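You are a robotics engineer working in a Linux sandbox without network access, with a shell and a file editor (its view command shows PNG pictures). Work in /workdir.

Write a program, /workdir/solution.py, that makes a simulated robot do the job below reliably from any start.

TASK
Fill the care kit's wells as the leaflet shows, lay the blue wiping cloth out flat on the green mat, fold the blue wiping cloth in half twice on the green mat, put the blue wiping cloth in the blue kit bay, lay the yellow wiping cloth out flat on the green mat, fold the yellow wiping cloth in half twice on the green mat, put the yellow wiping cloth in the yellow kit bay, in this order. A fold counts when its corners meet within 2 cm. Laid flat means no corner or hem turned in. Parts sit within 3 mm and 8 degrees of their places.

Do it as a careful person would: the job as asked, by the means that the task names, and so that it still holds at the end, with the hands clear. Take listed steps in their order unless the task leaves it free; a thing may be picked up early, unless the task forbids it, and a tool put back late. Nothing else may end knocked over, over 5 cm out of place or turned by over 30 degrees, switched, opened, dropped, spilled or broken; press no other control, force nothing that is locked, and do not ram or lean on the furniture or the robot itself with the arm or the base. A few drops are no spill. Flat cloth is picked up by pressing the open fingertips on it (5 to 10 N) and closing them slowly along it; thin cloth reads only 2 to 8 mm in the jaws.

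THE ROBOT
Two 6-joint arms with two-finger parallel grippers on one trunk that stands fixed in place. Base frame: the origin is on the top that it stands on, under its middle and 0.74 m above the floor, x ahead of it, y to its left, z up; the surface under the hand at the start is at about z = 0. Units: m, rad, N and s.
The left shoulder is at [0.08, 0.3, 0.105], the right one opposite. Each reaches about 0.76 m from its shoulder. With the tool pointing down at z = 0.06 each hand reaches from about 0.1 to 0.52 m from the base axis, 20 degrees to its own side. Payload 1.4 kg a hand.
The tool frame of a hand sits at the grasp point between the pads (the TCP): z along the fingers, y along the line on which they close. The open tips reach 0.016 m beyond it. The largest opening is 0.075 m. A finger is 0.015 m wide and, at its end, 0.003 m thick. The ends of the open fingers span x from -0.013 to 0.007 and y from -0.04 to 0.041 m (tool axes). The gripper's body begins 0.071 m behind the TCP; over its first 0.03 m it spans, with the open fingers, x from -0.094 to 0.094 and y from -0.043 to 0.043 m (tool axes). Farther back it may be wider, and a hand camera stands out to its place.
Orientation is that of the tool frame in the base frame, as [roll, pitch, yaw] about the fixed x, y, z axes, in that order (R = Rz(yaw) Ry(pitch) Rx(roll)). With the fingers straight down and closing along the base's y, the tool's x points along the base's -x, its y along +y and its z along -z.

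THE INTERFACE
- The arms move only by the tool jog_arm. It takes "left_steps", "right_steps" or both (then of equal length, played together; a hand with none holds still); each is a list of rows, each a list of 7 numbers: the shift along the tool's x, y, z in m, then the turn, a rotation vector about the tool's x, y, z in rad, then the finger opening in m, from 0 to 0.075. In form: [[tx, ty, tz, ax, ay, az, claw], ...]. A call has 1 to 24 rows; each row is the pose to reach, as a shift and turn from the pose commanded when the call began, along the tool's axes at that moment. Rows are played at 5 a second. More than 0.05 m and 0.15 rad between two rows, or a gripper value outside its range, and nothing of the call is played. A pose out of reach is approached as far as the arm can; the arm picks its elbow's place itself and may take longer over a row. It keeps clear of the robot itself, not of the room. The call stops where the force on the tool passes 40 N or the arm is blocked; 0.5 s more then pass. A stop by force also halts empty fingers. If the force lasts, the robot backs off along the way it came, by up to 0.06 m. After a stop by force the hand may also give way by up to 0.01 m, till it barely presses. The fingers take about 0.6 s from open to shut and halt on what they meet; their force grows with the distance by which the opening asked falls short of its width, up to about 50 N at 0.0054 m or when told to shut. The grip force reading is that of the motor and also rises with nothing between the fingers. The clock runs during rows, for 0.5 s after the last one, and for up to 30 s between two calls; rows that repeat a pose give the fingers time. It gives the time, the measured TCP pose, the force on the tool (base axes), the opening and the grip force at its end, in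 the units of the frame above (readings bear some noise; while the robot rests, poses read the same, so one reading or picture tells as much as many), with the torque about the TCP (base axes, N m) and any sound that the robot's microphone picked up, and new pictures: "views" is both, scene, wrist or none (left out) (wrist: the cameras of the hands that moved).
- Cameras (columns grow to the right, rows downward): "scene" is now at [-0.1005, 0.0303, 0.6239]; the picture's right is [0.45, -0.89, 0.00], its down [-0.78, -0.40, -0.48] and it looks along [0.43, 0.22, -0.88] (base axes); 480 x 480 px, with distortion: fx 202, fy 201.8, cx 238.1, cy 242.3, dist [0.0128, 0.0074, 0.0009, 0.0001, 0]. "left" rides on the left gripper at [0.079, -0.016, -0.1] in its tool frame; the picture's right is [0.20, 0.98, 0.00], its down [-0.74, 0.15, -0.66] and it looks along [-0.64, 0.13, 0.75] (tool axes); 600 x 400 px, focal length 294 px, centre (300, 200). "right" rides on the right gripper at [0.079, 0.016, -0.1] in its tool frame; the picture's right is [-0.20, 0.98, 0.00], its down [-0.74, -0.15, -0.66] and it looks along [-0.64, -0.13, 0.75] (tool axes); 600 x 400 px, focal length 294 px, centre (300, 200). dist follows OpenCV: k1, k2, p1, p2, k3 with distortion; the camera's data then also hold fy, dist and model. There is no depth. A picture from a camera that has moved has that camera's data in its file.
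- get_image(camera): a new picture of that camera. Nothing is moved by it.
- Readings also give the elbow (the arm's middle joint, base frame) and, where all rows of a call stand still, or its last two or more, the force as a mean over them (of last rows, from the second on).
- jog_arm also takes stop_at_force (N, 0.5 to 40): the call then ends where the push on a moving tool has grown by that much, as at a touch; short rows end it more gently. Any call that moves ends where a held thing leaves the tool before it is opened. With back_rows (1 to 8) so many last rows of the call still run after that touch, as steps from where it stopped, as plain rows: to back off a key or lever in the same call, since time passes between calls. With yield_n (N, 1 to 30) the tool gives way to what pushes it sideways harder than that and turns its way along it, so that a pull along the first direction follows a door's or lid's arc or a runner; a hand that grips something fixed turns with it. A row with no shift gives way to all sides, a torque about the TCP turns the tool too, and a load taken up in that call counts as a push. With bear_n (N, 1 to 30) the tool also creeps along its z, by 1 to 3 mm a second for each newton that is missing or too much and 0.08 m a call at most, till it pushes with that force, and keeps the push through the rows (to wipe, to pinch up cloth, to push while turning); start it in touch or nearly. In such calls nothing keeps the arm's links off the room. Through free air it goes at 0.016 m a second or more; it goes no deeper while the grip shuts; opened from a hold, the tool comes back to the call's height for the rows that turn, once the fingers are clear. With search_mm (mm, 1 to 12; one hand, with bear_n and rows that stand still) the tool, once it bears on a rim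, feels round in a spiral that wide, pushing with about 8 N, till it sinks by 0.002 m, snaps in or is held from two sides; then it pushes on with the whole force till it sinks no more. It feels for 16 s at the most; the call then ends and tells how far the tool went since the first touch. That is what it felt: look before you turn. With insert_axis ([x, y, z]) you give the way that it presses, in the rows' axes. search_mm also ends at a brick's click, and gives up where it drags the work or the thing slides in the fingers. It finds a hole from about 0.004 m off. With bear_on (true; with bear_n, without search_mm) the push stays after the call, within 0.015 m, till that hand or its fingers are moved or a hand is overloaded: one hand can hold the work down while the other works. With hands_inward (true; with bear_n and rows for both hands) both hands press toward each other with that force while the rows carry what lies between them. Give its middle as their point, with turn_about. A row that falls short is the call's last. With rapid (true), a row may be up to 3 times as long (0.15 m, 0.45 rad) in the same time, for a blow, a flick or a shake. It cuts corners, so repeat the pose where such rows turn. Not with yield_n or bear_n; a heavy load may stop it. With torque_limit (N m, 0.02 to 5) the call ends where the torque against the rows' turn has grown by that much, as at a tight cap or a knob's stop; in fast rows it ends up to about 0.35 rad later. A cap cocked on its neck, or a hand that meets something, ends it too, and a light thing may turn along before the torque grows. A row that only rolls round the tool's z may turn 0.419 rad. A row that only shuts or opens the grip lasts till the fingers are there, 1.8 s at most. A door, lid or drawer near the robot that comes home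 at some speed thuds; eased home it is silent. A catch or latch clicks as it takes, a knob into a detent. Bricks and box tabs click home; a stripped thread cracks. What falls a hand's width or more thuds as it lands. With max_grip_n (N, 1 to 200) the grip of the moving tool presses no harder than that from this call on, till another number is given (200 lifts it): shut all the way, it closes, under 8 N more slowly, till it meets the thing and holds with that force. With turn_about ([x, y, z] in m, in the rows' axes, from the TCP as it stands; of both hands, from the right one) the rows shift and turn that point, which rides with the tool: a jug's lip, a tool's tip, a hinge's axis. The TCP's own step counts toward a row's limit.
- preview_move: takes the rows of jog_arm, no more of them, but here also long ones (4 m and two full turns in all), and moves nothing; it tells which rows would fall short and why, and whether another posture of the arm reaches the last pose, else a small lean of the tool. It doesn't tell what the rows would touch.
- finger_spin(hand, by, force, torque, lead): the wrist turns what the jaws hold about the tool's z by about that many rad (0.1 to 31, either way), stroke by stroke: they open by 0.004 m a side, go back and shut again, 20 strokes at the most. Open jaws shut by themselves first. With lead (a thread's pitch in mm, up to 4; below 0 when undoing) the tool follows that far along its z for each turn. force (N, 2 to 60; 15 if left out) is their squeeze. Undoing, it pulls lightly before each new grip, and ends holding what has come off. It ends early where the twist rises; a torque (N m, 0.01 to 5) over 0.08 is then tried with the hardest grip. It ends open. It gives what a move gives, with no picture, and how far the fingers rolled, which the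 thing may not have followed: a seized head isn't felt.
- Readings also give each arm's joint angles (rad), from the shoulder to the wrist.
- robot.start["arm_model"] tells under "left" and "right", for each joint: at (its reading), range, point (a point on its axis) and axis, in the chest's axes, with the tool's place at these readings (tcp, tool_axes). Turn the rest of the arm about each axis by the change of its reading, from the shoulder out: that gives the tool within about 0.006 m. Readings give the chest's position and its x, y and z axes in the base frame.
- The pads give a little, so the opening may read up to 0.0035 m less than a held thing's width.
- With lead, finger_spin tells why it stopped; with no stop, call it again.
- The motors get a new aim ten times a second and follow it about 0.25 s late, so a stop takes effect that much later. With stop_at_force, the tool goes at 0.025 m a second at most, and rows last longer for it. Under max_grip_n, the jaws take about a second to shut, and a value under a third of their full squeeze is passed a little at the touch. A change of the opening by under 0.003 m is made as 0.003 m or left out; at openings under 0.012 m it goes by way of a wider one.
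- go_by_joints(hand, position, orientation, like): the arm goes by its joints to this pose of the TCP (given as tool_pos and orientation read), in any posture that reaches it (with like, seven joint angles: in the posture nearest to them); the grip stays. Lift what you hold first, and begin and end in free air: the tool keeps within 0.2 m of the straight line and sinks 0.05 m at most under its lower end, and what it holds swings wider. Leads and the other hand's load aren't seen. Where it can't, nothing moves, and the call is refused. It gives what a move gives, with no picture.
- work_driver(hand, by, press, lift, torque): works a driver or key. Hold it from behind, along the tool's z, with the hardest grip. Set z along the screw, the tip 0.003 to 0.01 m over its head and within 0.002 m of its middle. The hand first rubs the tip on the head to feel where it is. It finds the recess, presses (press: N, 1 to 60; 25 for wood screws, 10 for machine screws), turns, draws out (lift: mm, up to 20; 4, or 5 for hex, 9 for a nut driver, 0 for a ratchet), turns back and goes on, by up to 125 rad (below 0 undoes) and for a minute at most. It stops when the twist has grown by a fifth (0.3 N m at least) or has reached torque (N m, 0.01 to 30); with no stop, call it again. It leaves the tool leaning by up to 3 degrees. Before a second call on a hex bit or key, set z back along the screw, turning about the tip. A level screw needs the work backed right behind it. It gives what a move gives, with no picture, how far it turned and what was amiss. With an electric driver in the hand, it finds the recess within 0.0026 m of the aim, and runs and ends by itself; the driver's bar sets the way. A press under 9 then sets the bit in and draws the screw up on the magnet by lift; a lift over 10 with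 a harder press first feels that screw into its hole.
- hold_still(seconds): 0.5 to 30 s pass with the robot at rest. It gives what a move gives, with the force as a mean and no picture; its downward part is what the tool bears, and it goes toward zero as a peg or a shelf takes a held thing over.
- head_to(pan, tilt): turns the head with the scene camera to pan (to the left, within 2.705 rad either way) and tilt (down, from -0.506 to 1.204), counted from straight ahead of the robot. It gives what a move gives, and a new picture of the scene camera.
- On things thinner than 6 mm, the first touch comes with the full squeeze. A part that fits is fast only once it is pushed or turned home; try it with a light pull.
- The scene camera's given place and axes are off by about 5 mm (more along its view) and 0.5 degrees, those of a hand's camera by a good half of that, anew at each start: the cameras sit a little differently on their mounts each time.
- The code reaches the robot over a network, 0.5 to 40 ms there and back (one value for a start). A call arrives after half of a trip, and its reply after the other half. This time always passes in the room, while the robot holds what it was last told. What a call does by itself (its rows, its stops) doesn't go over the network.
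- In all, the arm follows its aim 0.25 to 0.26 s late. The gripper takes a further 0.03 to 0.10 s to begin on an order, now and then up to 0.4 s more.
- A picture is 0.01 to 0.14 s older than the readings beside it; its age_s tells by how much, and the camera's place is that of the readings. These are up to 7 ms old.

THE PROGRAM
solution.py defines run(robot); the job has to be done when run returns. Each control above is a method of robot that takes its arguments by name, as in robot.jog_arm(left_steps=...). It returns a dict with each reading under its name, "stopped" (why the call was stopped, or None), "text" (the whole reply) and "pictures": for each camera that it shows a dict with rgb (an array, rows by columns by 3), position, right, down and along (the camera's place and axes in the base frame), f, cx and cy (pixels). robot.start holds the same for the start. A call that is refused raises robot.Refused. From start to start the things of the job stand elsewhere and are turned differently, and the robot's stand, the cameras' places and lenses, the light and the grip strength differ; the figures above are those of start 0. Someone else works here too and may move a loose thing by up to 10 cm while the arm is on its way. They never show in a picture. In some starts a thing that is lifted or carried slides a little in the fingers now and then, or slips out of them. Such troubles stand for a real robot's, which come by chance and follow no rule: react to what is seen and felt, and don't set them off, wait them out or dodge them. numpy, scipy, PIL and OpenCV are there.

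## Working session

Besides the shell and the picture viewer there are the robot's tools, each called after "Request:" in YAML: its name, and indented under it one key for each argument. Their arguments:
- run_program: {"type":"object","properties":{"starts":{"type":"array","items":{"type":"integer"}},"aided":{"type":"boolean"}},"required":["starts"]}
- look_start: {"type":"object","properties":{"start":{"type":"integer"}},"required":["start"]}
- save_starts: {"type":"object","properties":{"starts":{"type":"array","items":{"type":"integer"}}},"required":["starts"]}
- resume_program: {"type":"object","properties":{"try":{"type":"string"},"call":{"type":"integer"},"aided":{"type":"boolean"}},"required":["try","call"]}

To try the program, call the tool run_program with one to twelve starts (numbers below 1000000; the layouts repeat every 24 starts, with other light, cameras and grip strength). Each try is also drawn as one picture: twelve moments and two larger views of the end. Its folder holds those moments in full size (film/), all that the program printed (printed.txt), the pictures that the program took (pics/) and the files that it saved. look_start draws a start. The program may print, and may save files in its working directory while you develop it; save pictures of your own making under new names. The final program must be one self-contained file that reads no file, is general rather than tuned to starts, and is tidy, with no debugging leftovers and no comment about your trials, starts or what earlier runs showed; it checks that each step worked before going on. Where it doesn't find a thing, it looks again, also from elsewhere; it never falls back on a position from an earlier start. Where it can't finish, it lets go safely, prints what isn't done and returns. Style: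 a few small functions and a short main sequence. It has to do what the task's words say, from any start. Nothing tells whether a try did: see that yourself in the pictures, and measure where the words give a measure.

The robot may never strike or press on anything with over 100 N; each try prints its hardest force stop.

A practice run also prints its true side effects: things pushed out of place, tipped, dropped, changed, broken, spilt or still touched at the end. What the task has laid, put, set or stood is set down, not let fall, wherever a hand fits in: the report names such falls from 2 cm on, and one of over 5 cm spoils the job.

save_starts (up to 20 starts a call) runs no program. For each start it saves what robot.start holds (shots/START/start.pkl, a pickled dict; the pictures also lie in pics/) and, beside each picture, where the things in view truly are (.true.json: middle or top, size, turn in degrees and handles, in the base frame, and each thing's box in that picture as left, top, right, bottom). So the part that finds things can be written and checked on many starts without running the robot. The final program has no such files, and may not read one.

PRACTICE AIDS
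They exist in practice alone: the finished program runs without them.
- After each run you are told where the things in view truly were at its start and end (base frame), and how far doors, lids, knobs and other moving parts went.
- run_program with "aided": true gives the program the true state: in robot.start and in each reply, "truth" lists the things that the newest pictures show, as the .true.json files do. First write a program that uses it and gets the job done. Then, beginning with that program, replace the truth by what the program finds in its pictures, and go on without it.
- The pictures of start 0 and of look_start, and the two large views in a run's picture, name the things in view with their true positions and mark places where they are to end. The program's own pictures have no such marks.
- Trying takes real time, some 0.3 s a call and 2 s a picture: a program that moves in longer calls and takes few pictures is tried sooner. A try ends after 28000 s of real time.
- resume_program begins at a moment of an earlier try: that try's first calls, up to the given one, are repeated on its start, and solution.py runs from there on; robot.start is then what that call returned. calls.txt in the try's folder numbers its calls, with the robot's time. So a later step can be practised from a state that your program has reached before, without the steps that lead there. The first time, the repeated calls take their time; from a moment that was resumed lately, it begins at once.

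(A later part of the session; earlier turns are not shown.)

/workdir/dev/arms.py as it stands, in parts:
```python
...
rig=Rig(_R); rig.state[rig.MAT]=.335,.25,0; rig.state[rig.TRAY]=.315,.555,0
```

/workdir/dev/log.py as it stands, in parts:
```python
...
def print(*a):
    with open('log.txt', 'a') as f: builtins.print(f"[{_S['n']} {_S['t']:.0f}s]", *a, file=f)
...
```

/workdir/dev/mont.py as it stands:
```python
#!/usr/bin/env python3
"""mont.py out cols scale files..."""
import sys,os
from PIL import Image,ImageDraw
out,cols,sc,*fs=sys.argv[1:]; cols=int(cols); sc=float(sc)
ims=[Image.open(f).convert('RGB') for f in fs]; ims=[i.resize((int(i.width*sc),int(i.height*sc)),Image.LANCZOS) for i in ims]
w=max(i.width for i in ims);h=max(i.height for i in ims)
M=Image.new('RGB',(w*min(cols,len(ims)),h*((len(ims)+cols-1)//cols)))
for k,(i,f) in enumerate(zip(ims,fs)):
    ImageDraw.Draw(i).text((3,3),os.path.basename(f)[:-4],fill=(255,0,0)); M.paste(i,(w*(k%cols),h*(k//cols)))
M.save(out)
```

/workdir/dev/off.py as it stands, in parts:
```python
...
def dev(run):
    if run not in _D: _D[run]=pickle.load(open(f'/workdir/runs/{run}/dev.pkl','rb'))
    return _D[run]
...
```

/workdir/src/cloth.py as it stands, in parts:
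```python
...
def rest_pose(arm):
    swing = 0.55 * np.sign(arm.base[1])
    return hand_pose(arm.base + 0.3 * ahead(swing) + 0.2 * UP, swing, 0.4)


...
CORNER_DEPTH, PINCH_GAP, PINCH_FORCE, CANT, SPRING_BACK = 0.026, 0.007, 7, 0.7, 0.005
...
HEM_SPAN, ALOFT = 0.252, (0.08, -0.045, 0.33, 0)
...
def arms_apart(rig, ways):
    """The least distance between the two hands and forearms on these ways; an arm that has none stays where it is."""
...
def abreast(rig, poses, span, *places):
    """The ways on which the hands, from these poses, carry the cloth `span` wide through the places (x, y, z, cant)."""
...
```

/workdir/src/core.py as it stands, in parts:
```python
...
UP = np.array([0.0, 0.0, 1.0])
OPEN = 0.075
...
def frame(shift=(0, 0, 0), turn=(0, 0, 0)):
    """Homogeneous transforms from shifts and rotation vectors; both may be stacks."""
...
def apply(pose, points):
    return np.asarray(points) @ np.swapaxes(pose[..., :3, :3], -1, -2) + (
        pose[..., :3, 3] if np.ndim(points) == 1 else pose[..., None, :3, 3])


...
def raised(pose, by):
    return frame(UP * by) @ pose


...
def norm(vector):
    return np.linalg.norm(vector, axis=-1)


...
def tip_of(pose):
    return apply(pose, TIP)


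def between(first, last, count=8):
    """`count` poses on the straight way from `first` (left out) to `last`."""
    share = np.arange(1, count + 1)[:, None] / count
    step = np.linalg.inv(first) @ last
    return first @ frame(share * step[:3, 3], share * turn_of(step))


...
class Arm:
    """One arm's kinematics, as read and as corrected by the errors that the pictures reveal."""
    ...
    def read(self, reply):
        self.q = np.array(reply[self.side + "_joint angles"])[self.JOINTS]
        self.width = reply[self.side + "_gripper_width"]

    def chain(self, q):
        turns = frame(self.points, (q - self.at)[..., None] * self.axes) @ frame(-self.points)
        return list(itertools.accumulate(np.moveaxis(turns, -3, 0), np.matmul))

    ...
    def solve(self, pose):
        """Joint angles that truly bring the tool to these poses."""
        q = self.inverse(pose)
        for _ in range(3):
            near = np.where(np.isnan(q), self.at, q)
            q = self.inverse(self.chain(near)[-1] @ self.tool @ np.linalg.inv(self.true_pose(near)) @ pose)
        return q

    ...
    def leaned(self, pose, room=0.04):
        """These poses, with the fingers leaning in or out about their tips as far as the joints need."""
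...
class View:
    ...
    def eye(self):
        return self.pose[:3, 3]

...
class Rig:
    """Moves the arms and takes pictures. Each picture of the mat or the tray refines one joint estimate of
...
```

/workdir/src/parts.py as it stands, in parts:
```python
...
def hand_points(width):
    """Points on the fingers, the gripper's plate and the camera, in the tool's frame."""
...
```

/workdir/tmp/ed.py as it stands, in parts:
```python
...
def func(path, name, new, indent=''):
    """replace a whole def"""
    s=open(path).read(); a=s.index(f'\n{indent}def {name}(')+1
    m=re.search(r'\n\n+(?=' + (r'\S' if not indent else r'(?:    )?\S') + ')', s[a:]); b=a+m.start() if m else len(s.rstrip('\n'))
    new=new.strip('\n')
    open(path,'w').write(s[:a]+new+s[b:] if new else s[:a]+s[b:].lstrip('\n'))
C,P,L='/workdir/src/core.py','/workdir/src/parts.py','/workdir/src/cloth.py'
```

```bash
cd /workdir; cat dev/arms.py | head -20; cat > tmp/v8.py <<'E'
exec(open('dev/off.py').read())
def rig_at(run,call):
    d=dev(run); rig=Rig.__new__(Rig); st,doubt,arms=d['states'][call]; rig.state=st.copy(); rig.arms=rig.left,rig.right=Arm.__new__(Arm),Arm.__new__(Arm)
    for a,(c,g,w),m,sl in zip(rig.arms,arms,d['arms'],(Rig.LEFT,Rig.RIGHT)):
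        a.__dict__.update(m); a.errors=rig.state[sl]; a.command,a.goal,a.grip,a.q=c,g,w,g
    return rig
def where(rig):
    clouds=[]
    for arm in rig.arms:
        poses=np.array([arm.aim]); links=arm.chain(arm.goal[None])
        knots = [*(apply(links[joint], arm.points[joint]) for joint in (2, 3)), apply(poses, (-0.044, 0, -0.09))]
        bones = np.linspace(knots[:-1], knots[1:], 8)[..., None, :] + 0.04 * np.vstack([np.eye(3), -np.eye(3)])
        clouds.append(np.hstack([apply(poses, hand_points(OPEN)[::5]), *np.concatenate(bones)])[0])
        print('  ',arm.side,'q',arm.goal.round(2),'joints',[ (apply(links[j],arm.points[j])[0]*1000).round().tolist() for j in (2,3,4,5)],'tip',(tip_of(arm.aim)*1000).round())
    D=norm(clouds[0][:,None]-clouds[1]); i,j=np.unravel_index(D.argmin(),D.shape); n=len(hand_points(OPEN)[::5])
    print('  d',round(D.min()*1000),'hand' if i<n else 'bone',clouds[0][i].round(3),apply(np.linalg.inv(rig.left.aim),clouds[0][i]).round(3),'hand' if j<n else 'bone',clouds[1][j].round(3),apply(np.linalg.inv(rig.right.aim),clouds[1][j]).round(3))
if __name__=='__main__':
  for run,c in (('071_start60',551),('071_start63',978),('071_start60',483),('071_start60',1086),('071_start60',1090),('071_start60',1147),('071_start60',1218),('070_start38',448),('070_start50',551),('071_start60',476)):
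    print(run,c); where(rig_at(run,c))
  r=rig_at('071_start60',551); print(r.left.limits.T, r.left.points-r.left.base, r.left.wrist-r.left.base, r.left.tool)
E
python3 tmp/v8.py; grep -n -A12 "^def hand_points" src/parts.py; grep -n -A8 "^def rise" src/parts.py; sed -n '/^\[448 /,/^\[500 /p' runs/071_start60/log.txt | cut -c1-200 | head -30
```

```text
exec(open('/workdir/dev/off.py').read())
_st=pickle.load(open('/workdir/shots/1/start.pkl','rb'))
class _R: start=_st
rig=Rig(_R); rig.state[rig.MAT]=.335,.25,0; rig.state[rig.TRAY]=.315,.555,0
071_start60 551
   left q [ 0.35  0.5   1.58  1.13  1.54 -1.61] joints [[196.0, 249.0, 337.0], [425.0, 165.0, 270.0], [457.0, 153.0, 194.0], [418.0, 166.0, 161.0]] tip [429. 193.  14.]
   right q [1.17 0.6  1.08 1.42 1.58 1.49] joints [[125.0, -145.0, 323.0], [223.0, 85.0, 357.0], [239.0, 124.0, 285.0], [225.0, 89.0, 248.0]] tip [198.  97.  93.]
  d 70 bone [0.262 0.185 0.318] [-0.086 -0.148 -0.287] bone [0.226 0.125 0.312] [-0.026  0.033 -0.203]
071_start63 978
   left q [ 0.34  0.45  1.65  1.12  1.57 -1.7 ] joints [[187.0, 256.0, 343.0], [415.0, 176.0, 270.0], [447.0, 165.0, 193.0], [407.0, 179.0, 161.0]] tip [424. 211.  14.]
   right q [1.21 0.65 1.02 1.44 1.56 1.5 ] joints [[124.0, -132.0, 315.0], [213.0, 102.0, 349.0], [227.0, 140.0, 276.0], [213.0, 105.0, 240.0]] tip [182. 120.  90.]
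  d 62 bone [0.22  0.204 0.332] [-0.096 -0.184 -0.301] bone [0.214 0.142 0.328] [-0.03   0.038 -0.22 ]
071_start60 483
   left q [0.49 0.36 0.52 1.15 1.35 0.75] joints [[160.0, 246.0, 352.0], [293.0, 175.0, 554.0], [367.0, 135.0, 556.0], [375.0, 123.0, 505.0]] tip [437.   9. 428.]
   right q [ 0.92  0.68  0.14  1.52  1.63 -1.33] joints [[172.0, -152.0, 310.0], [255.0, -42.0, 522.0], [304.0, 22.0, 498.0], [304.0, 19.0, 446.0]] tip [410.  61. 326.]
  d 5 hand [0.319 0.07  0.421] [ 0.06   0.018 -0.1  ] bone [0.322 0.068 0.424] [-0.074 -0.016 -0.093]
071_start60 1086
   left q [ 0.68 -0.18  2.47  1.    1.84 -0.7 ] joints [[38.0, 317.0, 365.0], [213.0, 177.0, 248.0], [234.0, 160.0, 169.0], [206.0, 195.0, 141.0]] tip [210. 266.  10.]
   right q [ 1.56  0.36  2.    0.23  2.07 -0.81] joints [[61.0, -188.0, 352.0], [64.0, 27.0, 221.0], [65.0, 100.0, 179.0], [82.0, 82.0, 132.0]] tip [192. 107.  10.]
  d 36 hand [0.196 0.171 0.073] [-0.077 -0.017 -0.071] hand [0.192 0.136 0.064] [-0.025 -0.049 -0.013]
071_start60 1090
   left q [ 0.71 -0.27  2.03  1.39  1.8  -0.08] joints [[22.0, 332.0, 359.0], [213.0, 168.0, 372.0], [243.0, 143.0, 298.0], [218.0, 175.0, 264.0]] tip [212. 218. 120.]
   right q [ 1.17  0.11  1.85  0.71  1.99 -0.57] joints [[79.0, -256.0, 367.0], [176.0, -26.0, 332.0], [203.0, 38.0, 284.0], [208.0, 14.0, 237.0]] tip [301.  -3. 104.]
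  d 59 hand [0.199 0.121 0.174] [-0.067 -0.061 -0.052] hand [0.229 0.071 0.179] [-0.094  0.017 -0.071]
071_start60 1147
   left q [-0.52  0.09  2.35  1.08  1.06 -0.  ] joints [[99.0, 322.0, 368.0], [276.0, 422.0, 218.0], [284.0, 426.0, 135.0], [250.0, 388.0, 121.0]] tip [212. 287.  10.]
   right q [ 1.56  0.38  1.97  0.24  2.07 -0.81] joints [[62.0, -183.0, 350.0], [65.0, 34.0, 221.0], [66.0, 107.0, 179.0], [82.0, 89.0, 132.0]] tip [193. 114.  10.]
  d 112 hand [0.144 0.27  0.137] [ 0.1   -0.036 -0.08 ] hand [0.155 0.165 0.101] [-0.067 -0.061 -0.052]
071_start60 1218
   left q [-0.91  0.22  2.2   1.15  0.96 -0.53] joints [[107.0, 361.0, 363.0], [234.0, 524.0, 217.0], [237.0, 528.0, 134.0], [223.0, 478.0, 124.0]] tip [222. 375.  10.]
   right q [ 1.55  0.45  1.86  0.28  2.07 -0.81] joints [[63.0, -165.0, 342.0], [67.0, 57.0, 222.0], [68.0, 130.0, 180.0], [85.0, 112.0, 133.0]] tip [195. 137.  10.]
  d 179 hand [0.116 0.362 0.108] [ 0.1   -0.036 -0.08 ] hand [0.157 0.188 0.101] [-0.067 -0.061 -0.052]
070_start38 448
   left q [ 0.13  0.72  1.22  1.14  1.54 -0.49] joints [[252.0, 275.0, 304.0], [500.0, 243.0, 273.0], [544.0, 238.0, 202.0], [507.0, 241.0, 164.0]] tip [468. 265.  14.]
   right q [ 1.05  0.8   0.71  1.46  1.55 -1.25] joints [[164.0, -118.0, 289.0], [283.0, 90.0, 365.0], [309.0, 135.0, 299.0], [292.0, 107.0, 257.0]] tip [319.  88. 103.]
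  d 93 bone [0.287 0.231 0.3  ] [ 0.119 -0.134 -0.272] bone [0.285 0.138 0.298] [-0.072 -0.027 -0.175]
070_start50 551
   left q [ 0.84 -0.06  1.54  1.5   1.75  0.31] joints [[62.0, 298.0, 368.0], [220.0, 120.0, 451.0], [255.0, 82.0, 385.0], [237.0, 111.0, 344.0]] tip [240. 125. 192.]
   right q [ 0.76 -0.06  1.78  1.42  1.56  0.45] joints [[63.0, -297.0, 369.0], [246.0, -125.0, 390.0], [275.0, -98.0, 316.0], [246.0, -124.0, 281.0]] tip [ 207. -132.  132.]
  d 103 hand [0.246 0.041 0.265] [-0.067 -0.061 -0.052] hand [ 0.248 -0.047  0.211] [-0.075  0.064 -0.062]
071_start60 476
   left q [ 0.09  0.18  0.93  1.42  1.66 -1.25] joints [[126.0, 294.0, 365.0], [317.0, 277.0, 528.0], [392.0, 271.0, 490.0], [380.0, 275.0, 439.0]] tip [459. 313. 325.]
   right q [ 0.92  0.7   0.12  1.52  1.64 -1.33] joints [[175.0, -150.0, 308.0], [259.0, -40.0, 519.0], [308.0, 24.0, 496.0], [308.0, 21.0, 443.0]] tip [414.  63. 324.]
  d 128 bone [0.388 0.231 0.428] [-0.082 -0.007 -0.112] hand [0.377 0.104 0.421] [-0.067 -0.061 -0.052]
[[-2.583 -1.536  0.035 -1.536  0.035 -2.059]
 [ 3.019  2.059  3.054  1.536  3.107  2.059]] [[ 0.     0.     0.064]
 [ 0.02  -0.     0.105]
 [ 0.135 -0.     0.343]
 [ 0.387 -0.     0.351]
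 [ 0.424 -0.     0.276]
 [ 0.384  0.     0.242]] [0.385 0.    0.277] [[-1.     0.    -0.031  0.396]
 [ 0.     1.    -0.     0.3  ]
 [ 0.031 -0.    -1.     0.113]
 [ 0.     0.     0.     1.   ]]
179:def hand_points(width):
180-    """Points on the fingers, the gripper's plate and the camera, in the tool's frame."""
181-    fingers = []
182-    for side in (-1, 1):
183-        tip, root, _ = finger_corners(width, side).reshape(3, 2, 2, 3)
184-        fingers.append(np.linspace(*np.linspace(tip, root, 9, axis=1), 6).reshape(-1, 3))
185-    plate = list(itertools.product(np.linspace(-0.094, 0.01, 7), np.linspace(-0.05, 0.05, 7), [-0.071]))
186-    camera = list(itertools.product((0.06, 0.08, 0.1), np.linspace(-0.036, 0.036, 5), (-0.08, -0.1, -0.12)))
187-    return np.vstack([*fingers, plate, camera])
188-
189-
190-def clearance(poses, points, others):
191-    """The least distance, for each pose, between these points and the parts in `others`."""
151:def rise(rig, arm):
152-    """Draws the hand up and, where it is stretched far out, back."""
153-    out = (arm.aim[:3, 3] - arm.base) * [1, 1, 0]
154-    shift = UP * max(0, 0.17 - arm.aim[2, 3]) - unit(out) * max(0, norm(out) - 0.46)
155-    rig.move({arm: [frame(shift) @ arm.aim]}, 0.04, speed=0.2)
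156-
157-
158-def survey(rig, wanted):
159-    """Looks over the mat, from one side after the other; gives the poses of those wanted parts that it sees.
```

```bash
cd /workdir; cat > tmp/v9.py <<'E'
__name__='x'
exec(open('tmp/v8.py').read())
def cloud(arm,q):
    links=arm.chain(q); poses=links[-1]@arm.tool
    knots=[*(apply(links[j],arm.points[j]) for j in (2,3,4)),apply(poses,(-0.044,0,-0.09))]
    bones=np.linspace(knots[:-1],knots[1:],8)[...,None,:]+0.04*np.vstack([np.eye(3),-np.eye(3)])
    return np.hstack([apply(poses,hand_points(OPEN)[::5]),*np.concatenate(bones)])
def ap(rig,ql,qr): 
    a,b=cloud(rig.left,np.atleast_2d(ql)),cloud(rig.right,np.atleast_2d(qr)); return (norm(a[:,:,None]-b[:,None]).min((1,2))*1000).round().astype(int)
for run,c in (('071_start60',551),('071_start63',978),('071_start60',1085),('071_start60',1086),('071_start60',1089),('071_start60',1090),('070_start38',448),('070_start50',551)):
    r=rig_at(run,c); print(run,c,ap(r,r.left.goal,r.right.goal))
rig=rig_at('071_start60',1086); over=rig_at('071_start60',1207).left.goal; print(over)
for yl,yr in itertools.product((32,-70),(135,-35)):
    yaws_abreast=lambda *a: np.array([yl,yr])
    for span in (.14,.16,.18,.2,.22,.25):
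        W=abreast(rig,(0,0),span,ALOFT,(0.237,0,0.32,0),(-0.05,0,0.04,0.7*CANT),(-0.137,0,0.01,CANT))
        Q=[]
        for arm in rig.arms:
            w=list(W[arm]); w.append(raised(w[-1]@frame(-.04*UP),.04))
            q=arm.solve(arm.leaned(np.concatenate([between(a,b,4) for a,b in zip(w,w[1:])]),.055)); Q.append(np.vstack([q,np.linspace(q[-1],over if arm is rig.left else arm.solve(rest_pose(arm)),8)[1:]]))
        print(yl,yr,span,ap(rig,*Q))
E
python3 tmp/v9.py; python3 - <<'E'
import re,glob,numpy as np
for f in sorted(glob.glob('/workdir/runs/071_start*/log.txt')):
    L=open(f).read().split('\n'); out=[]
    for i,l in enumerate(L):
        if 'SIGHT' in l: a=re.search(r'area (\S+)',l).group(1)
        if 'PINCH' in l and 'right' in l and 'left' in l:
            p=np.array(re.findall(r'\[(-?\d+), (-?\d+)\]',l),int); d=round(np.linalg.norm(p[0]-p[1]))
            b=next((re.search(r'area (\S+)',x).group(1) for x in L[i:] if 'SIGHT' in x),'?')
            if d<215 or float(a)<.3: out.append(f"{a[2:]}>{b[2:]}:{d}"+str(re.findall(r"'yaw', (-?\d+)",l)).replace("'",'').replace(' ',''))
    print(f[23:25],*out)
E
```

```text
071_start60 551 [43]
071_start63 978 [45]
071_start60 1085 [68]
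071_start60 1086 [38]
071_start60 1089 [53]
071_start60 1090 [49]
070_start38 448 [53]
070_start50 551 [114]
[ 0.589 -0.3    1.5    1.45   1.69   1.9  ]
32 135 0.14 [ 69  64  65  66  57  42  43  55  61  67  64  62  73  84  96 107 129 175 234 306 349 359 338]
32 135 0.16 [ 82  81  82  83  75  60  59  72  77  82  82  87  98 108 119 129 151 193 250 315 358 363 338]
32 135 0.18 [ 99  99  99 100  93  77  75  87  93  99 103 114 123 132 141 149 172 209 265 323 366 368 338]
32 135 0.2 [118 117 117 119 111  96  91 104 110 116 123 137 145 153 159 167 189 223 276 329 372 370 338]
32 135 0.22 [136 135 136 137 130 112 107 121 127 134 141 153 161 168 177 186 199 236 284 332 376 372 338]
32 135 0.25 [161 162 163 164 156 136 134 148 155 162 170 177 187 196 206 202 206 249 292 335 379 374 338]
32 -35 0.14 [ 81  81  78  75  75  51  54  73  76  77  79  81  91 102 112 122 144 173 218 268 319 362 338]
32 -35 0.16 [ 95  95  95  92  91  68  71  90  94  95  98 100 111 121 131 141 167 192 233 279 326 366 338]
32 -35 0.18 [110 109 110 109 108  87  89 109 113 114 117 120 131 141 151 161 186 211 248 289 332 370 338]
32 -35 0.2 [124 124 125 127 126 107 107 127 132 133 136 140 151 161 170 180 204 226 259 297 337 373 338]
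32 -35 0.22 [139 140 141 143 142 126 126 146 151 152 154 159 169 178 189 199 221 238 268 302 340 375 338]
32 -35 0.25 [165 166 167 169 168 153 155 175 180 182 184 186 197 208 219 228 244 255 279 309 343 376 338]
-70 135 0.14 [ 52  48  48  50  29  23  17  14   8   8  12  13  13  14  11   7   6  57 156 253 328 322 338]
-70 135 0.16 [ 64  64  65  66  45  31  16  14  14  12  36  37  39  41  43  43  39  58 167 268 340 329 338]
-70 135 0.18 [ 80  80  81  82  65  48  29  28  27  26  51  64  66  68  70  72  71  93 194 288 354 338 338]
-70 135 0.2 [ 96  96  97  98  83  67  46  45  45  45  65  82  83  85  87  90  94 140 220 312 370 347 338]
-70 135 0.22 [111 114 114 115 103  86  64  65  65  65  77  99 101 103 105 107 119 176 246 335 385 356 338]
-70 135 0.25 [136 137 138 138 128 112  93  94  95  96 107 118 128 130 131 121 146 201 268 353 397 363 338]
-70 -35 0.14 [ 69  68  67  67  51  25  20  23  24  21  13  18  15  15  14  11  53  77 137 229 302 324 338]
-70 -35 0.16 [ 82  81  81  82  66  45  37  38  40  39  35  45  47  49  49  48  64  95 157 245 315 331 338]
-70 -35 0.18 [ 96  96  95  94  83  67  56  58  58  59  65  73  76  78  79  80 100 120 183 266 330 339 338]
-70 -35 0.2 [111 109 108 107 101  89  76  78  78  79  87  99 103 106 110 111 124 148 212 289 346 349 338]
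-70 -35 0.22 [123 123 122 121 116 109  96  96  97  97 103 117 122 127 131 134 145 175 240 311 361 357 338]
-70 -35 0.25 [147 147 146 146 142 137 126 125 125 126 132 140 147 152 156 159 171 201 263 328 372 364 338]
55 23>43:227[51,-225]
56 23>43:227[48,-226] 29>45:216[-11,16] 27>76:188[-62,-49]
57 23>42:229[49,-230] 29>56:218[-11,19]
58 23>42:228[47,-225] 29>53:217[-15,15]
59 23>46:245[54,50] 29>52:206[-20,15]
60 23>7:225[44,-229] 26>35:181[46,30] 29>48:214[-13,15] 25>3:176[32,38] 23>35:157[9,23]
61 23>4:224[54,-230] 27>75:192[-69,-60] 26>32:184[38,44]
62 23>44:228[53,-225] 29>47:213[-12,14] 26>4:184[47,42]
63 24>42:227[53,-233] 27>2:195[-56,-244] 2>26:182[9,-181] 26>41:259[-15,-211]
64 23>42:225[54,-228] 27>27:190[-52,-61] 28>36:214[-13,16]
65 23>49:246[55,49] 29>57:213[-10,20]
66 24>38:227[54,-227] 28>5:216[-10,19] 28>45:187[-242,-53]
```

```bash
cd /workdir; grep -A12 "^def put_in_bay" runs/070_start37/solution.py | cut -c1-150 | tail -9;  grep "^DRAWBAR" runs/0{69,70}_start37/solution.py; grep -A12 "^def put_in_bay" runs/069_start37/solution.py | cut -c1-150 | tail -9; python3 dev/bays.py 070 | cut -c1-150; python3 dev/bays.py 069 | cut -c1-150; sed -n '/^\[810 /,/^\[850 /p' runs/071_start61/log.txt | cut -c1-200 | head -20
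```

```text
    pinch(rig, {arm: best_pinch(rig, arm, box[0] + APEX * inward, inward, (1, 0, 0), step=0.002)})
    ends = np.array([tip_of(arm.aim), apply(rig.tray, (BAY_X[colour] - 0.056, 0.062, TRAY_FLOOR + 0.012))])
    ways = np.array([-inward, rig.tray[:3, :3] @ ahead(2.255)])
    axle, shares = CubicHermiteSpline((0, 1), ends - DRAWBAR * ways, 0.45 * ways), np.linspace(0.04, 1, 25)
    ways, lifts = unit(axle(shares, 1)), np.interp(shares, (0, 0.3, 0.85, 1), (0, 0.04, 0.035, 0))
    glide(rig, {arm: hand_pose(axle(shares) + DRAWBAR * ways + np.outer(lifts, UP), heading(ways) - np.pi / 2)},
          speed=0.08, rest=2)
    check_held([arm])
    release(rig, [arm])
runs/069_start37/solution.py:DRAWBAR = 0.1
runs/070_start37/solution.py:DRAWBAR = 0.1
    ends = np.array([tip_of(arm.aim), apply(rig.tray, (BAY_X[colour] - 0.061, 0.057, TRAY_FLOOR + 0.012))])
    ways = np.array([-inward, rig.tray[:3, :3] @ ahead(2.22)])
    axle, shares = CubicHermiteSpline((0, 1), ends - DRAWBAR * ways, 0.45 * ways), np.linspace(0.04, 1, 25)
    ways, lifts = unit(axle(shares, 1)), np.interp(shares, (0, 0.3, 0.85, 1), (0, 0.04, 0.035, 0))
    glide(rig, {arm: hand_pose(axle(shares) + DRAWBAR * ways + np.outer(lifts, UP), heading(ways) - np.pi / 2)},
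          speed=0.08, rest=2)
    check_held([arm])
    release(rig, [arm])
    check_in_bay(rig, colour)
37 B apex0 [334 231] h0 130 [0, -2] 0.0053 [0.003] hand [-51  55] lag [ 5 -3] corners [ 94. -34.] len 170 head 148 z [17 19 20 27] 0.043
37 Y apex0 [326 243] h0 134 [7, 5] 0.0042 [0.004] hand [-56  57] lag [ 1 -2] corners [ 68. -65.] len 174 head 135 z [ 5 11 16 17] 0.027
38 B apex0 [322 235] h0 132 [3, 2] 0.0049 [0.0047] hand [-70  65] lag [0 0] corners [ 27. -87.] len 180 head 123 z [11 15 17 23] 0.023
39 B apex0 [352 226] h0 129 [5, 5] 0.004 [0.0031] hand [-37  54] lag [ 3 -1] corners [ 86. -75.] len 179 head 134 z [ 5 11 12 17] 0.04
39 Y apex0 [344 228] h0 130 [3, 4] 0.0028 [0.0028] hand [-38  54] lag [ 1 -3] corners [ 60. -81.] len 167 head 126 z [ 7 10 16 19] 0.036
46 B apex0 [327 228] h0 133 [8, 6] 0.0044 [0.004] hand [-48  54] lag [ 6 -2] corners [ 67. -80.] len 177 head 131 z [ 5 10 10 14] 0.02
46 Y apex0 [333 224] h0 136 [2, 4] 0.0048 [0.0046] hand [-53  57] lag [0 0] corners [ 59. -59.] len 161 head 134 z [ 9 12 13 18] 0.035
47 B apex0 [340 235] h0 130 [6, 5] 0.0041 [0.0041] hand [-44  57] lag [ 7 -4] corners [ 79. -82.] len 185 head 132 z [11 13 14 16] 0.019
48 B apex0 [337 228] h0 131 [4, 3] 0.0048 [0.0048] hand [-59  63] lag [ 3 -1] corners [ 75. -50.] len 175 head 140 z [ 5  6  7 19] 0.025
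48 Y apex0 [324 235] h0 134 [3, 4] 0.0046 [0.0044] hand [-59  58] lag [ 3 -4] corners [ 82. -54.] len 181 head 141 z [ 5  6  7 21] 0.023
49 B apex0 [327 233] h0 133 [2, 0] 0.0037 [0.0037] hand [-62  60] lag [ 3 -3] corners [ 42. -80.] len 174 head 126 z [ 5  5  7 22] 0.025
49 Y apex0 [318 251] h0 133 [5, 7] 0.0054 [0.0048] hand [-64  56] lag [ 1 -6] corners [ 79. -46.] len 176 head 145 z [ 5 10 13 15] 0.034
50 B apex0 [326 225] h0 133 [6, 7] 0.0043 [0.0041] hand [-49  58] lag [ 5 -2] corners [ 97. -50.] len 182 head 143 z [ 5  6 23 26] 0.026
50 Y apex0 [328 231] h0 133 [-3, -2] 0.0029 [0.0021] hand [-54  57] lag [ 0 -2] corners [ 50. -85.] len 176 head 126 z [ 5 11 15 23] 0.035
51 B apex0 [327 228] h0 131 [4, 6] 0.0065 [0.003] hand [-65  61] lag [ 2 -2] corners [ 60. -61.] len 174 head 136 z [ 5  7 10 23] 0.024
51 Y apex0 [327 236] h0 132 [-4, -8] 0.0027 [0.0027] hand [-65  59] lag [ 1 -3] corners [ 66. -74.] len 187 head 135 z [ 5 12 15 18] 0.028
52 B apex0 [323 237] h0 127 [3, 3] 0.004 [0.0037] hand [-54  62] lag [ 5 -2] corners [ 76. -51.] len 173 head 139 z [ 9  9 14 15] 0.029
52 Y apex0 [328 226] h0 130 [0, 2] 0.0042 [0.0034] hand [-56  62] lag [ 2 -2] corners [ 49. -82.] len 178 head 126 z [ 5  7  7 12] 0.029
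53 B apex0 [338 242] h0 130 [-1, -5] 0.0035 [0.0019] hand [-57  63] lag [ 4 -4] corners [ 62. -78.] len 185 head 130 z [ 5 11 12 14] 0.039
54 B apex0 [316 232] h0 130 [8, 5] 0.0046 [0.0044] hand [-67  64] lag [ 3 -3] corners [ 68. -60.] len 183 head 137 z [ 7  9  9 13] 0.022
54 Y apex0 [315 258] h0 133 [-1, -4] 0.0026 [0.0024] hand [-69  64] lag [ 1 -1] corners [ 45. -76.] len 181 head 129 z [ 6 13 15 21] 0.026
36 B apex0 [337 243] h0 135 [10, 9] 0.0043 [0.0039] hand [-51  50] lag [ 2 -5] corners [ 95. -61.] len 183 head 143 z [ 5  9 11 22] 0.031
40 B apex0 [337 249] h0 132 [2, 1] 0.0034 [0.0031] hand [-60  54] lag [ 0 -1] corners [ 37. -96.] len 178 head 123 z [26 26 27 30] 0.031
40 Y apex0 [321 240] h0 130 [1, -1] 0.0027 [0.0024] hand [-60  54] lag [ 0 -2] corners [ 61. -84.] len 184 head 131 z [ 5 13 19 25] 0.025
41 B apex0 [340 240] h0 132 [5, 4] 0.0034 [0.003] hand [-54  51] lag [ 3 -3] corners [ 78. -69.] len 178 head 138 z [ 5  5  9 17] 0.041
41 Y apex0 [324 266] h0 137 [6, 10] 0.0061 [0.003] hand [-55  51] lag [ 2 -4] corners [ 65. -68.] len 170 head 135 z [ 5  7 13 25] 0.026
42 B apex0 [314 248] h0 133 [8, 8] 0.005 [0.0029] hand [-50  47] lag [11 -9] corners [ 87. -70.] len 180 head 140 z [ 5  9  9 16] 0.023
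42 Y apex0 [335 251] h0 133 [8, 7] 0.0043 [0.0047] hand [-56  47] lag [ 5 -9] corners [ 77. -76.] len 181 head 137 z [ 5  6 13 14] 0.025
43 B apex0 [340 251] h0 126 [1, -1] 0.0027 [0.0027] hand [-65  56] lag [ 2 -2] corners [ 53. -76.] len 177 head 132 z [ 6 10 12 12] 0.025
43 Y apex0 [312 256] h0 135 [1, 2] 0.0018 [0.0018] hand [-68  55] lag [-1 -4] corners [ 46. -87.] len 182 head 129 z [ 5  7 16 20] 0.024
44 B apex0 [329 249] h0 126 [3, 5] 0.0056 [0.003] hand [-65  59] lag [ 4 -2] corners [ 66. -62.] len 178 head 137 z [ 5  8 12 12] 0.02
44 Y apex0 [335 260] h0 133 [-2, -3] 0.0033 [0.002] hand [-68  58] lag [ 0 -1] corners [ 59. -76.] len 184 head 134 z [ 5 10 15 20] 0.022
45 B apex0 [331 256] h0 132 [4, 3] 0.0031 [0.0031] hand [-66  55] lag [ 3 -1] corners [ 43. -88.] len 180 head 127 z [ 5  7  8 14] 0.026
45 Y apex0 [322 237] h0 131 [5, 5] 0.0039 [0.0039] hand [-67  53] lag [ 2 -3] corners [ 45. -82.] len 175 head 130 z [ 5  7  9 19] 0.023
5 B apex0 [339 250] h0 125 [5, 5] 0.0048 [0.0027] hand [-57  55] lag [ 7 -7] corners [ 70. -68.] len 177 head 136 z [ 5  5  6 23] 0.026
5 Y apex0 [323 254] h0 130 [4, 2] 0.0018 [0.0018] hand [-60  54] lag [ 4 -8] corners [ 62. -84.] len 184 head 132 z [13 13 16 16] 0.024
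[810 1279s] SIGHT v 121 area 0.99 stray 5.3 [[177, 116], [474, 104], [479, 400], [190, 407]] [297, 296, 289, 291]
[810 1279s]   truth [[186, 403, 3], [474, 398, 3], [472, 109, 13], [179, 118, 3]] sides [288, 289, 293, 285] open 0.99 top 0.013 
[810 1279s] PINCH [('left', [419, 390], 'yaw', -1, 'tilt', 1, 0.0)]
[816 1289s]   ONE [420, 401] inner off [3, -1] z out/in [[1.3, 2.2], [2.4, 2.4]] w 0.0022
[817 1290s]   nip [('left', 0.0022)]
[817 1290s]   widths [0.0022]
[819 1292s] FOLD1
[819 1292s] PINCH [('left', [195, 398], 'yaw', 43, 'tilt', 5, 0.01), ('right', [184, 126], 'yaw', -227, 'tilt', 1, 0.0)]
[826 1309s]   nip [('left', 0.0019), ('right', 0.0025)]
[826 1309s]   widths [0.0019, 0.0025]
[827 1312s] Laying the cloth out again: the left hand holds no cloth.
[827 1312s]   release at [[329, 391, 93]] aim [[331, 394, 94]] [0.0]
[834 1325s]   release at [[354, 184, 16]] aim [[352, 187, 11]] [0.0025]
[851 1344s] SIGHT v 128 area 0.36 stray 29.0 [[321, -7], [396, -156], [501, -74], [344, 219]] [167, 132, 332, 227]
[851 1344s]   truth [[435, 40, 1], [395, -119, 1], [378, -81, 23], [345, 183, 3]] sides [165, 47, 267, 169] open 0.38 top 0.033 
[851 1344s]   LAYONE
[852 1348s] PINCH [('right', [486, -61], 'yaw', -91, 'tilt', 8, 0.01)]
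[859 1362s]   nip [('right', 0.0031)]
[859 1362s]   widths [0.0031]
[861 1371s]   release at [[354, 181, 14]] aim [[352, 187, 11]] [0.0034]
```

```bash
cd /workdir; cat tmp/ed.py; cp -r src src_bak_071b; cat > tmp/e72.py <<'E'
exec(open('tmp/ed.py').read())
func(L,'arms_apart','''def arms_apart(rig, ways):
    """The least distance between the two hands and forearms on these ways; an arm that has none stays where it is."""
    clouds = []
    for arm in rig.arms:
        poses = arm.leaned(np.array(ways.get(arm, [arm.aim])))
        links = arm.chain(arm.solve(poses))
        knots = [*(apply(links[joint], arm.points[joint]) for joint in (2, 3, 4)), apply(poses, (-0.044, 0, -0.09))]
        bones = np.linspace(knots[:-1], knots[1:], 8)[..., None, :] + 0.04 * np.vstack([np.eye(3), -np.eye(3)])
        clouds.append(np.hstack([apply(poses, hand_points(OPEN)[::5]), *np.concatenate(bones)]))
    return norm(clouds[0][:, :, None] - clouds[1][:, None]).min()
''')
E
python3 tmp/e72.py; cat > tmp/w1.py <<'E'
__name__='x'
exec(open('tmp/v8.py').read())
import re
LAY=(ALOFT,(0.237,0,0.32,0),(-0.05,0,0.04,0.7*CANT),(-0.137,0,0.01,CANT))
for f in sorted(glob.glob('runs/071_start*/log.txt')):
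    L=open(f).read().split('\n'); run=f.split('/')[1]; out=[]
    for i,l in enumerate(L):
        if 'SIGHT' in l: a=re.search(r'area (\S+)',l).group(1)
        if 'PINCH' in l and 'right' in l and 'left' in l and 'FOLD1' not in L[i-1]:
            n=int(l[1:].split()[0]); rig=rig_at(run,n+4); P=[m.aim for m in rig.arms]; d=norm(tip_of(P[0])-tip_of(P[1]))
            b=next((re.search(r'area (\S+)',x).group(1) for x in L[i:] if 'SIGHT' in x),'0')
            W=abreast(rig,P,d-.012,*LAY)
            try:
                lift=arms_apart(rig,{m:[p,raised(p,.12),*between(raised(p,.12),W[m][0])] for m,p in zip(rig.arms,P)})
                lay=arms_apart(rig,{m:np.concatenate([between(u,v,3) for u,v in zip(W[m],W[m][1:])]) for m in rig.arms})
            except Trouble as t: lift=lay=-.001
            if min(lift,lay)<.075: out.append(f"{float(a)*100:.0f}>{float(b)*100:.0f}:{d*1e3:.0f}({lift*1e3:.0f},{lay*1e3:.0f})")
    print(run[9:],*out)
E
python3 tmp/w1.py
```

```text
import re
def sub(path, old, new, count=1):
    s=open(path).read(); assert old in s, old[:60]; open(path,'w').write(s.replace(old,new,count))
def func(path, name, new, indent=''):
    """replace a whole def"""
    s=open(path).read(); a=s.index(f'\n{indent}def {name}(')+1
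    m=re.search(r'\n\n+(?=' + (r'\S' if not indent else r'(?:    )?\S') + ')', s[a:]); b=a+m.start() if m else len(s.rstrip('\n'))
    new=new.strip('\n')
    open(path,'w').write(s[:a]+new+s[b:] if new else s[:a]+s[b:].lstrip('\n'))
C,P,L='/workdir/src/core.py','/workdir/src/parts.py','/workdir/src/cloth.py'
55
56 48>83:260(65,123) 29>45:216(59,79) 43>80:267(72,145) 27>76:188(45,21) 73>98:244(72,126)
57 29>56:219(62,82) 96>99:273(62,135)
58 29>53:217(60,80)
59 47>57:248(47,130) 57>44:309(75,182) 43>85:250(60,130) 29>52:206(52,69)
60 70>88:231(70,114) 26>35:182(54,72) 66>67:253(48,83) 67>100:262(70,92) 29>48:214(59,77) 25>30:176(42,10) 23>35:156(49,47) 35>70:274(63,151) 70>91:256(53,86)
61 23>40:224(66,108) 27>75:193(47,56) 26>32:184(46,71) 32>42:252(51,131)
62 23>44:228(71,112) 29>47:214(57,77) 26>40:184(49,71) 40>94:255(61,134)
63 24>42:226(73,110) 31>33:227(45,111) 70>99:260(62,138) 27>20:195(44,28) 20>26:182(63,69) 67>67:268(53,98) 67>95:260(49,90) 97>99:261(73,139)
64 23>42:226(71,110) 27>27:190(66,80) 61>63:282(73,158) 28>36:214(57,77) 36>83:251(61,81)
65 49>62:265(59,142) 29>57:213(61,76) 53>96:248(68,129)
66 24>38:227(71,111) 28>50:216(60,79) 28>45:187(38,74) 59>97:253(59,84)
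```

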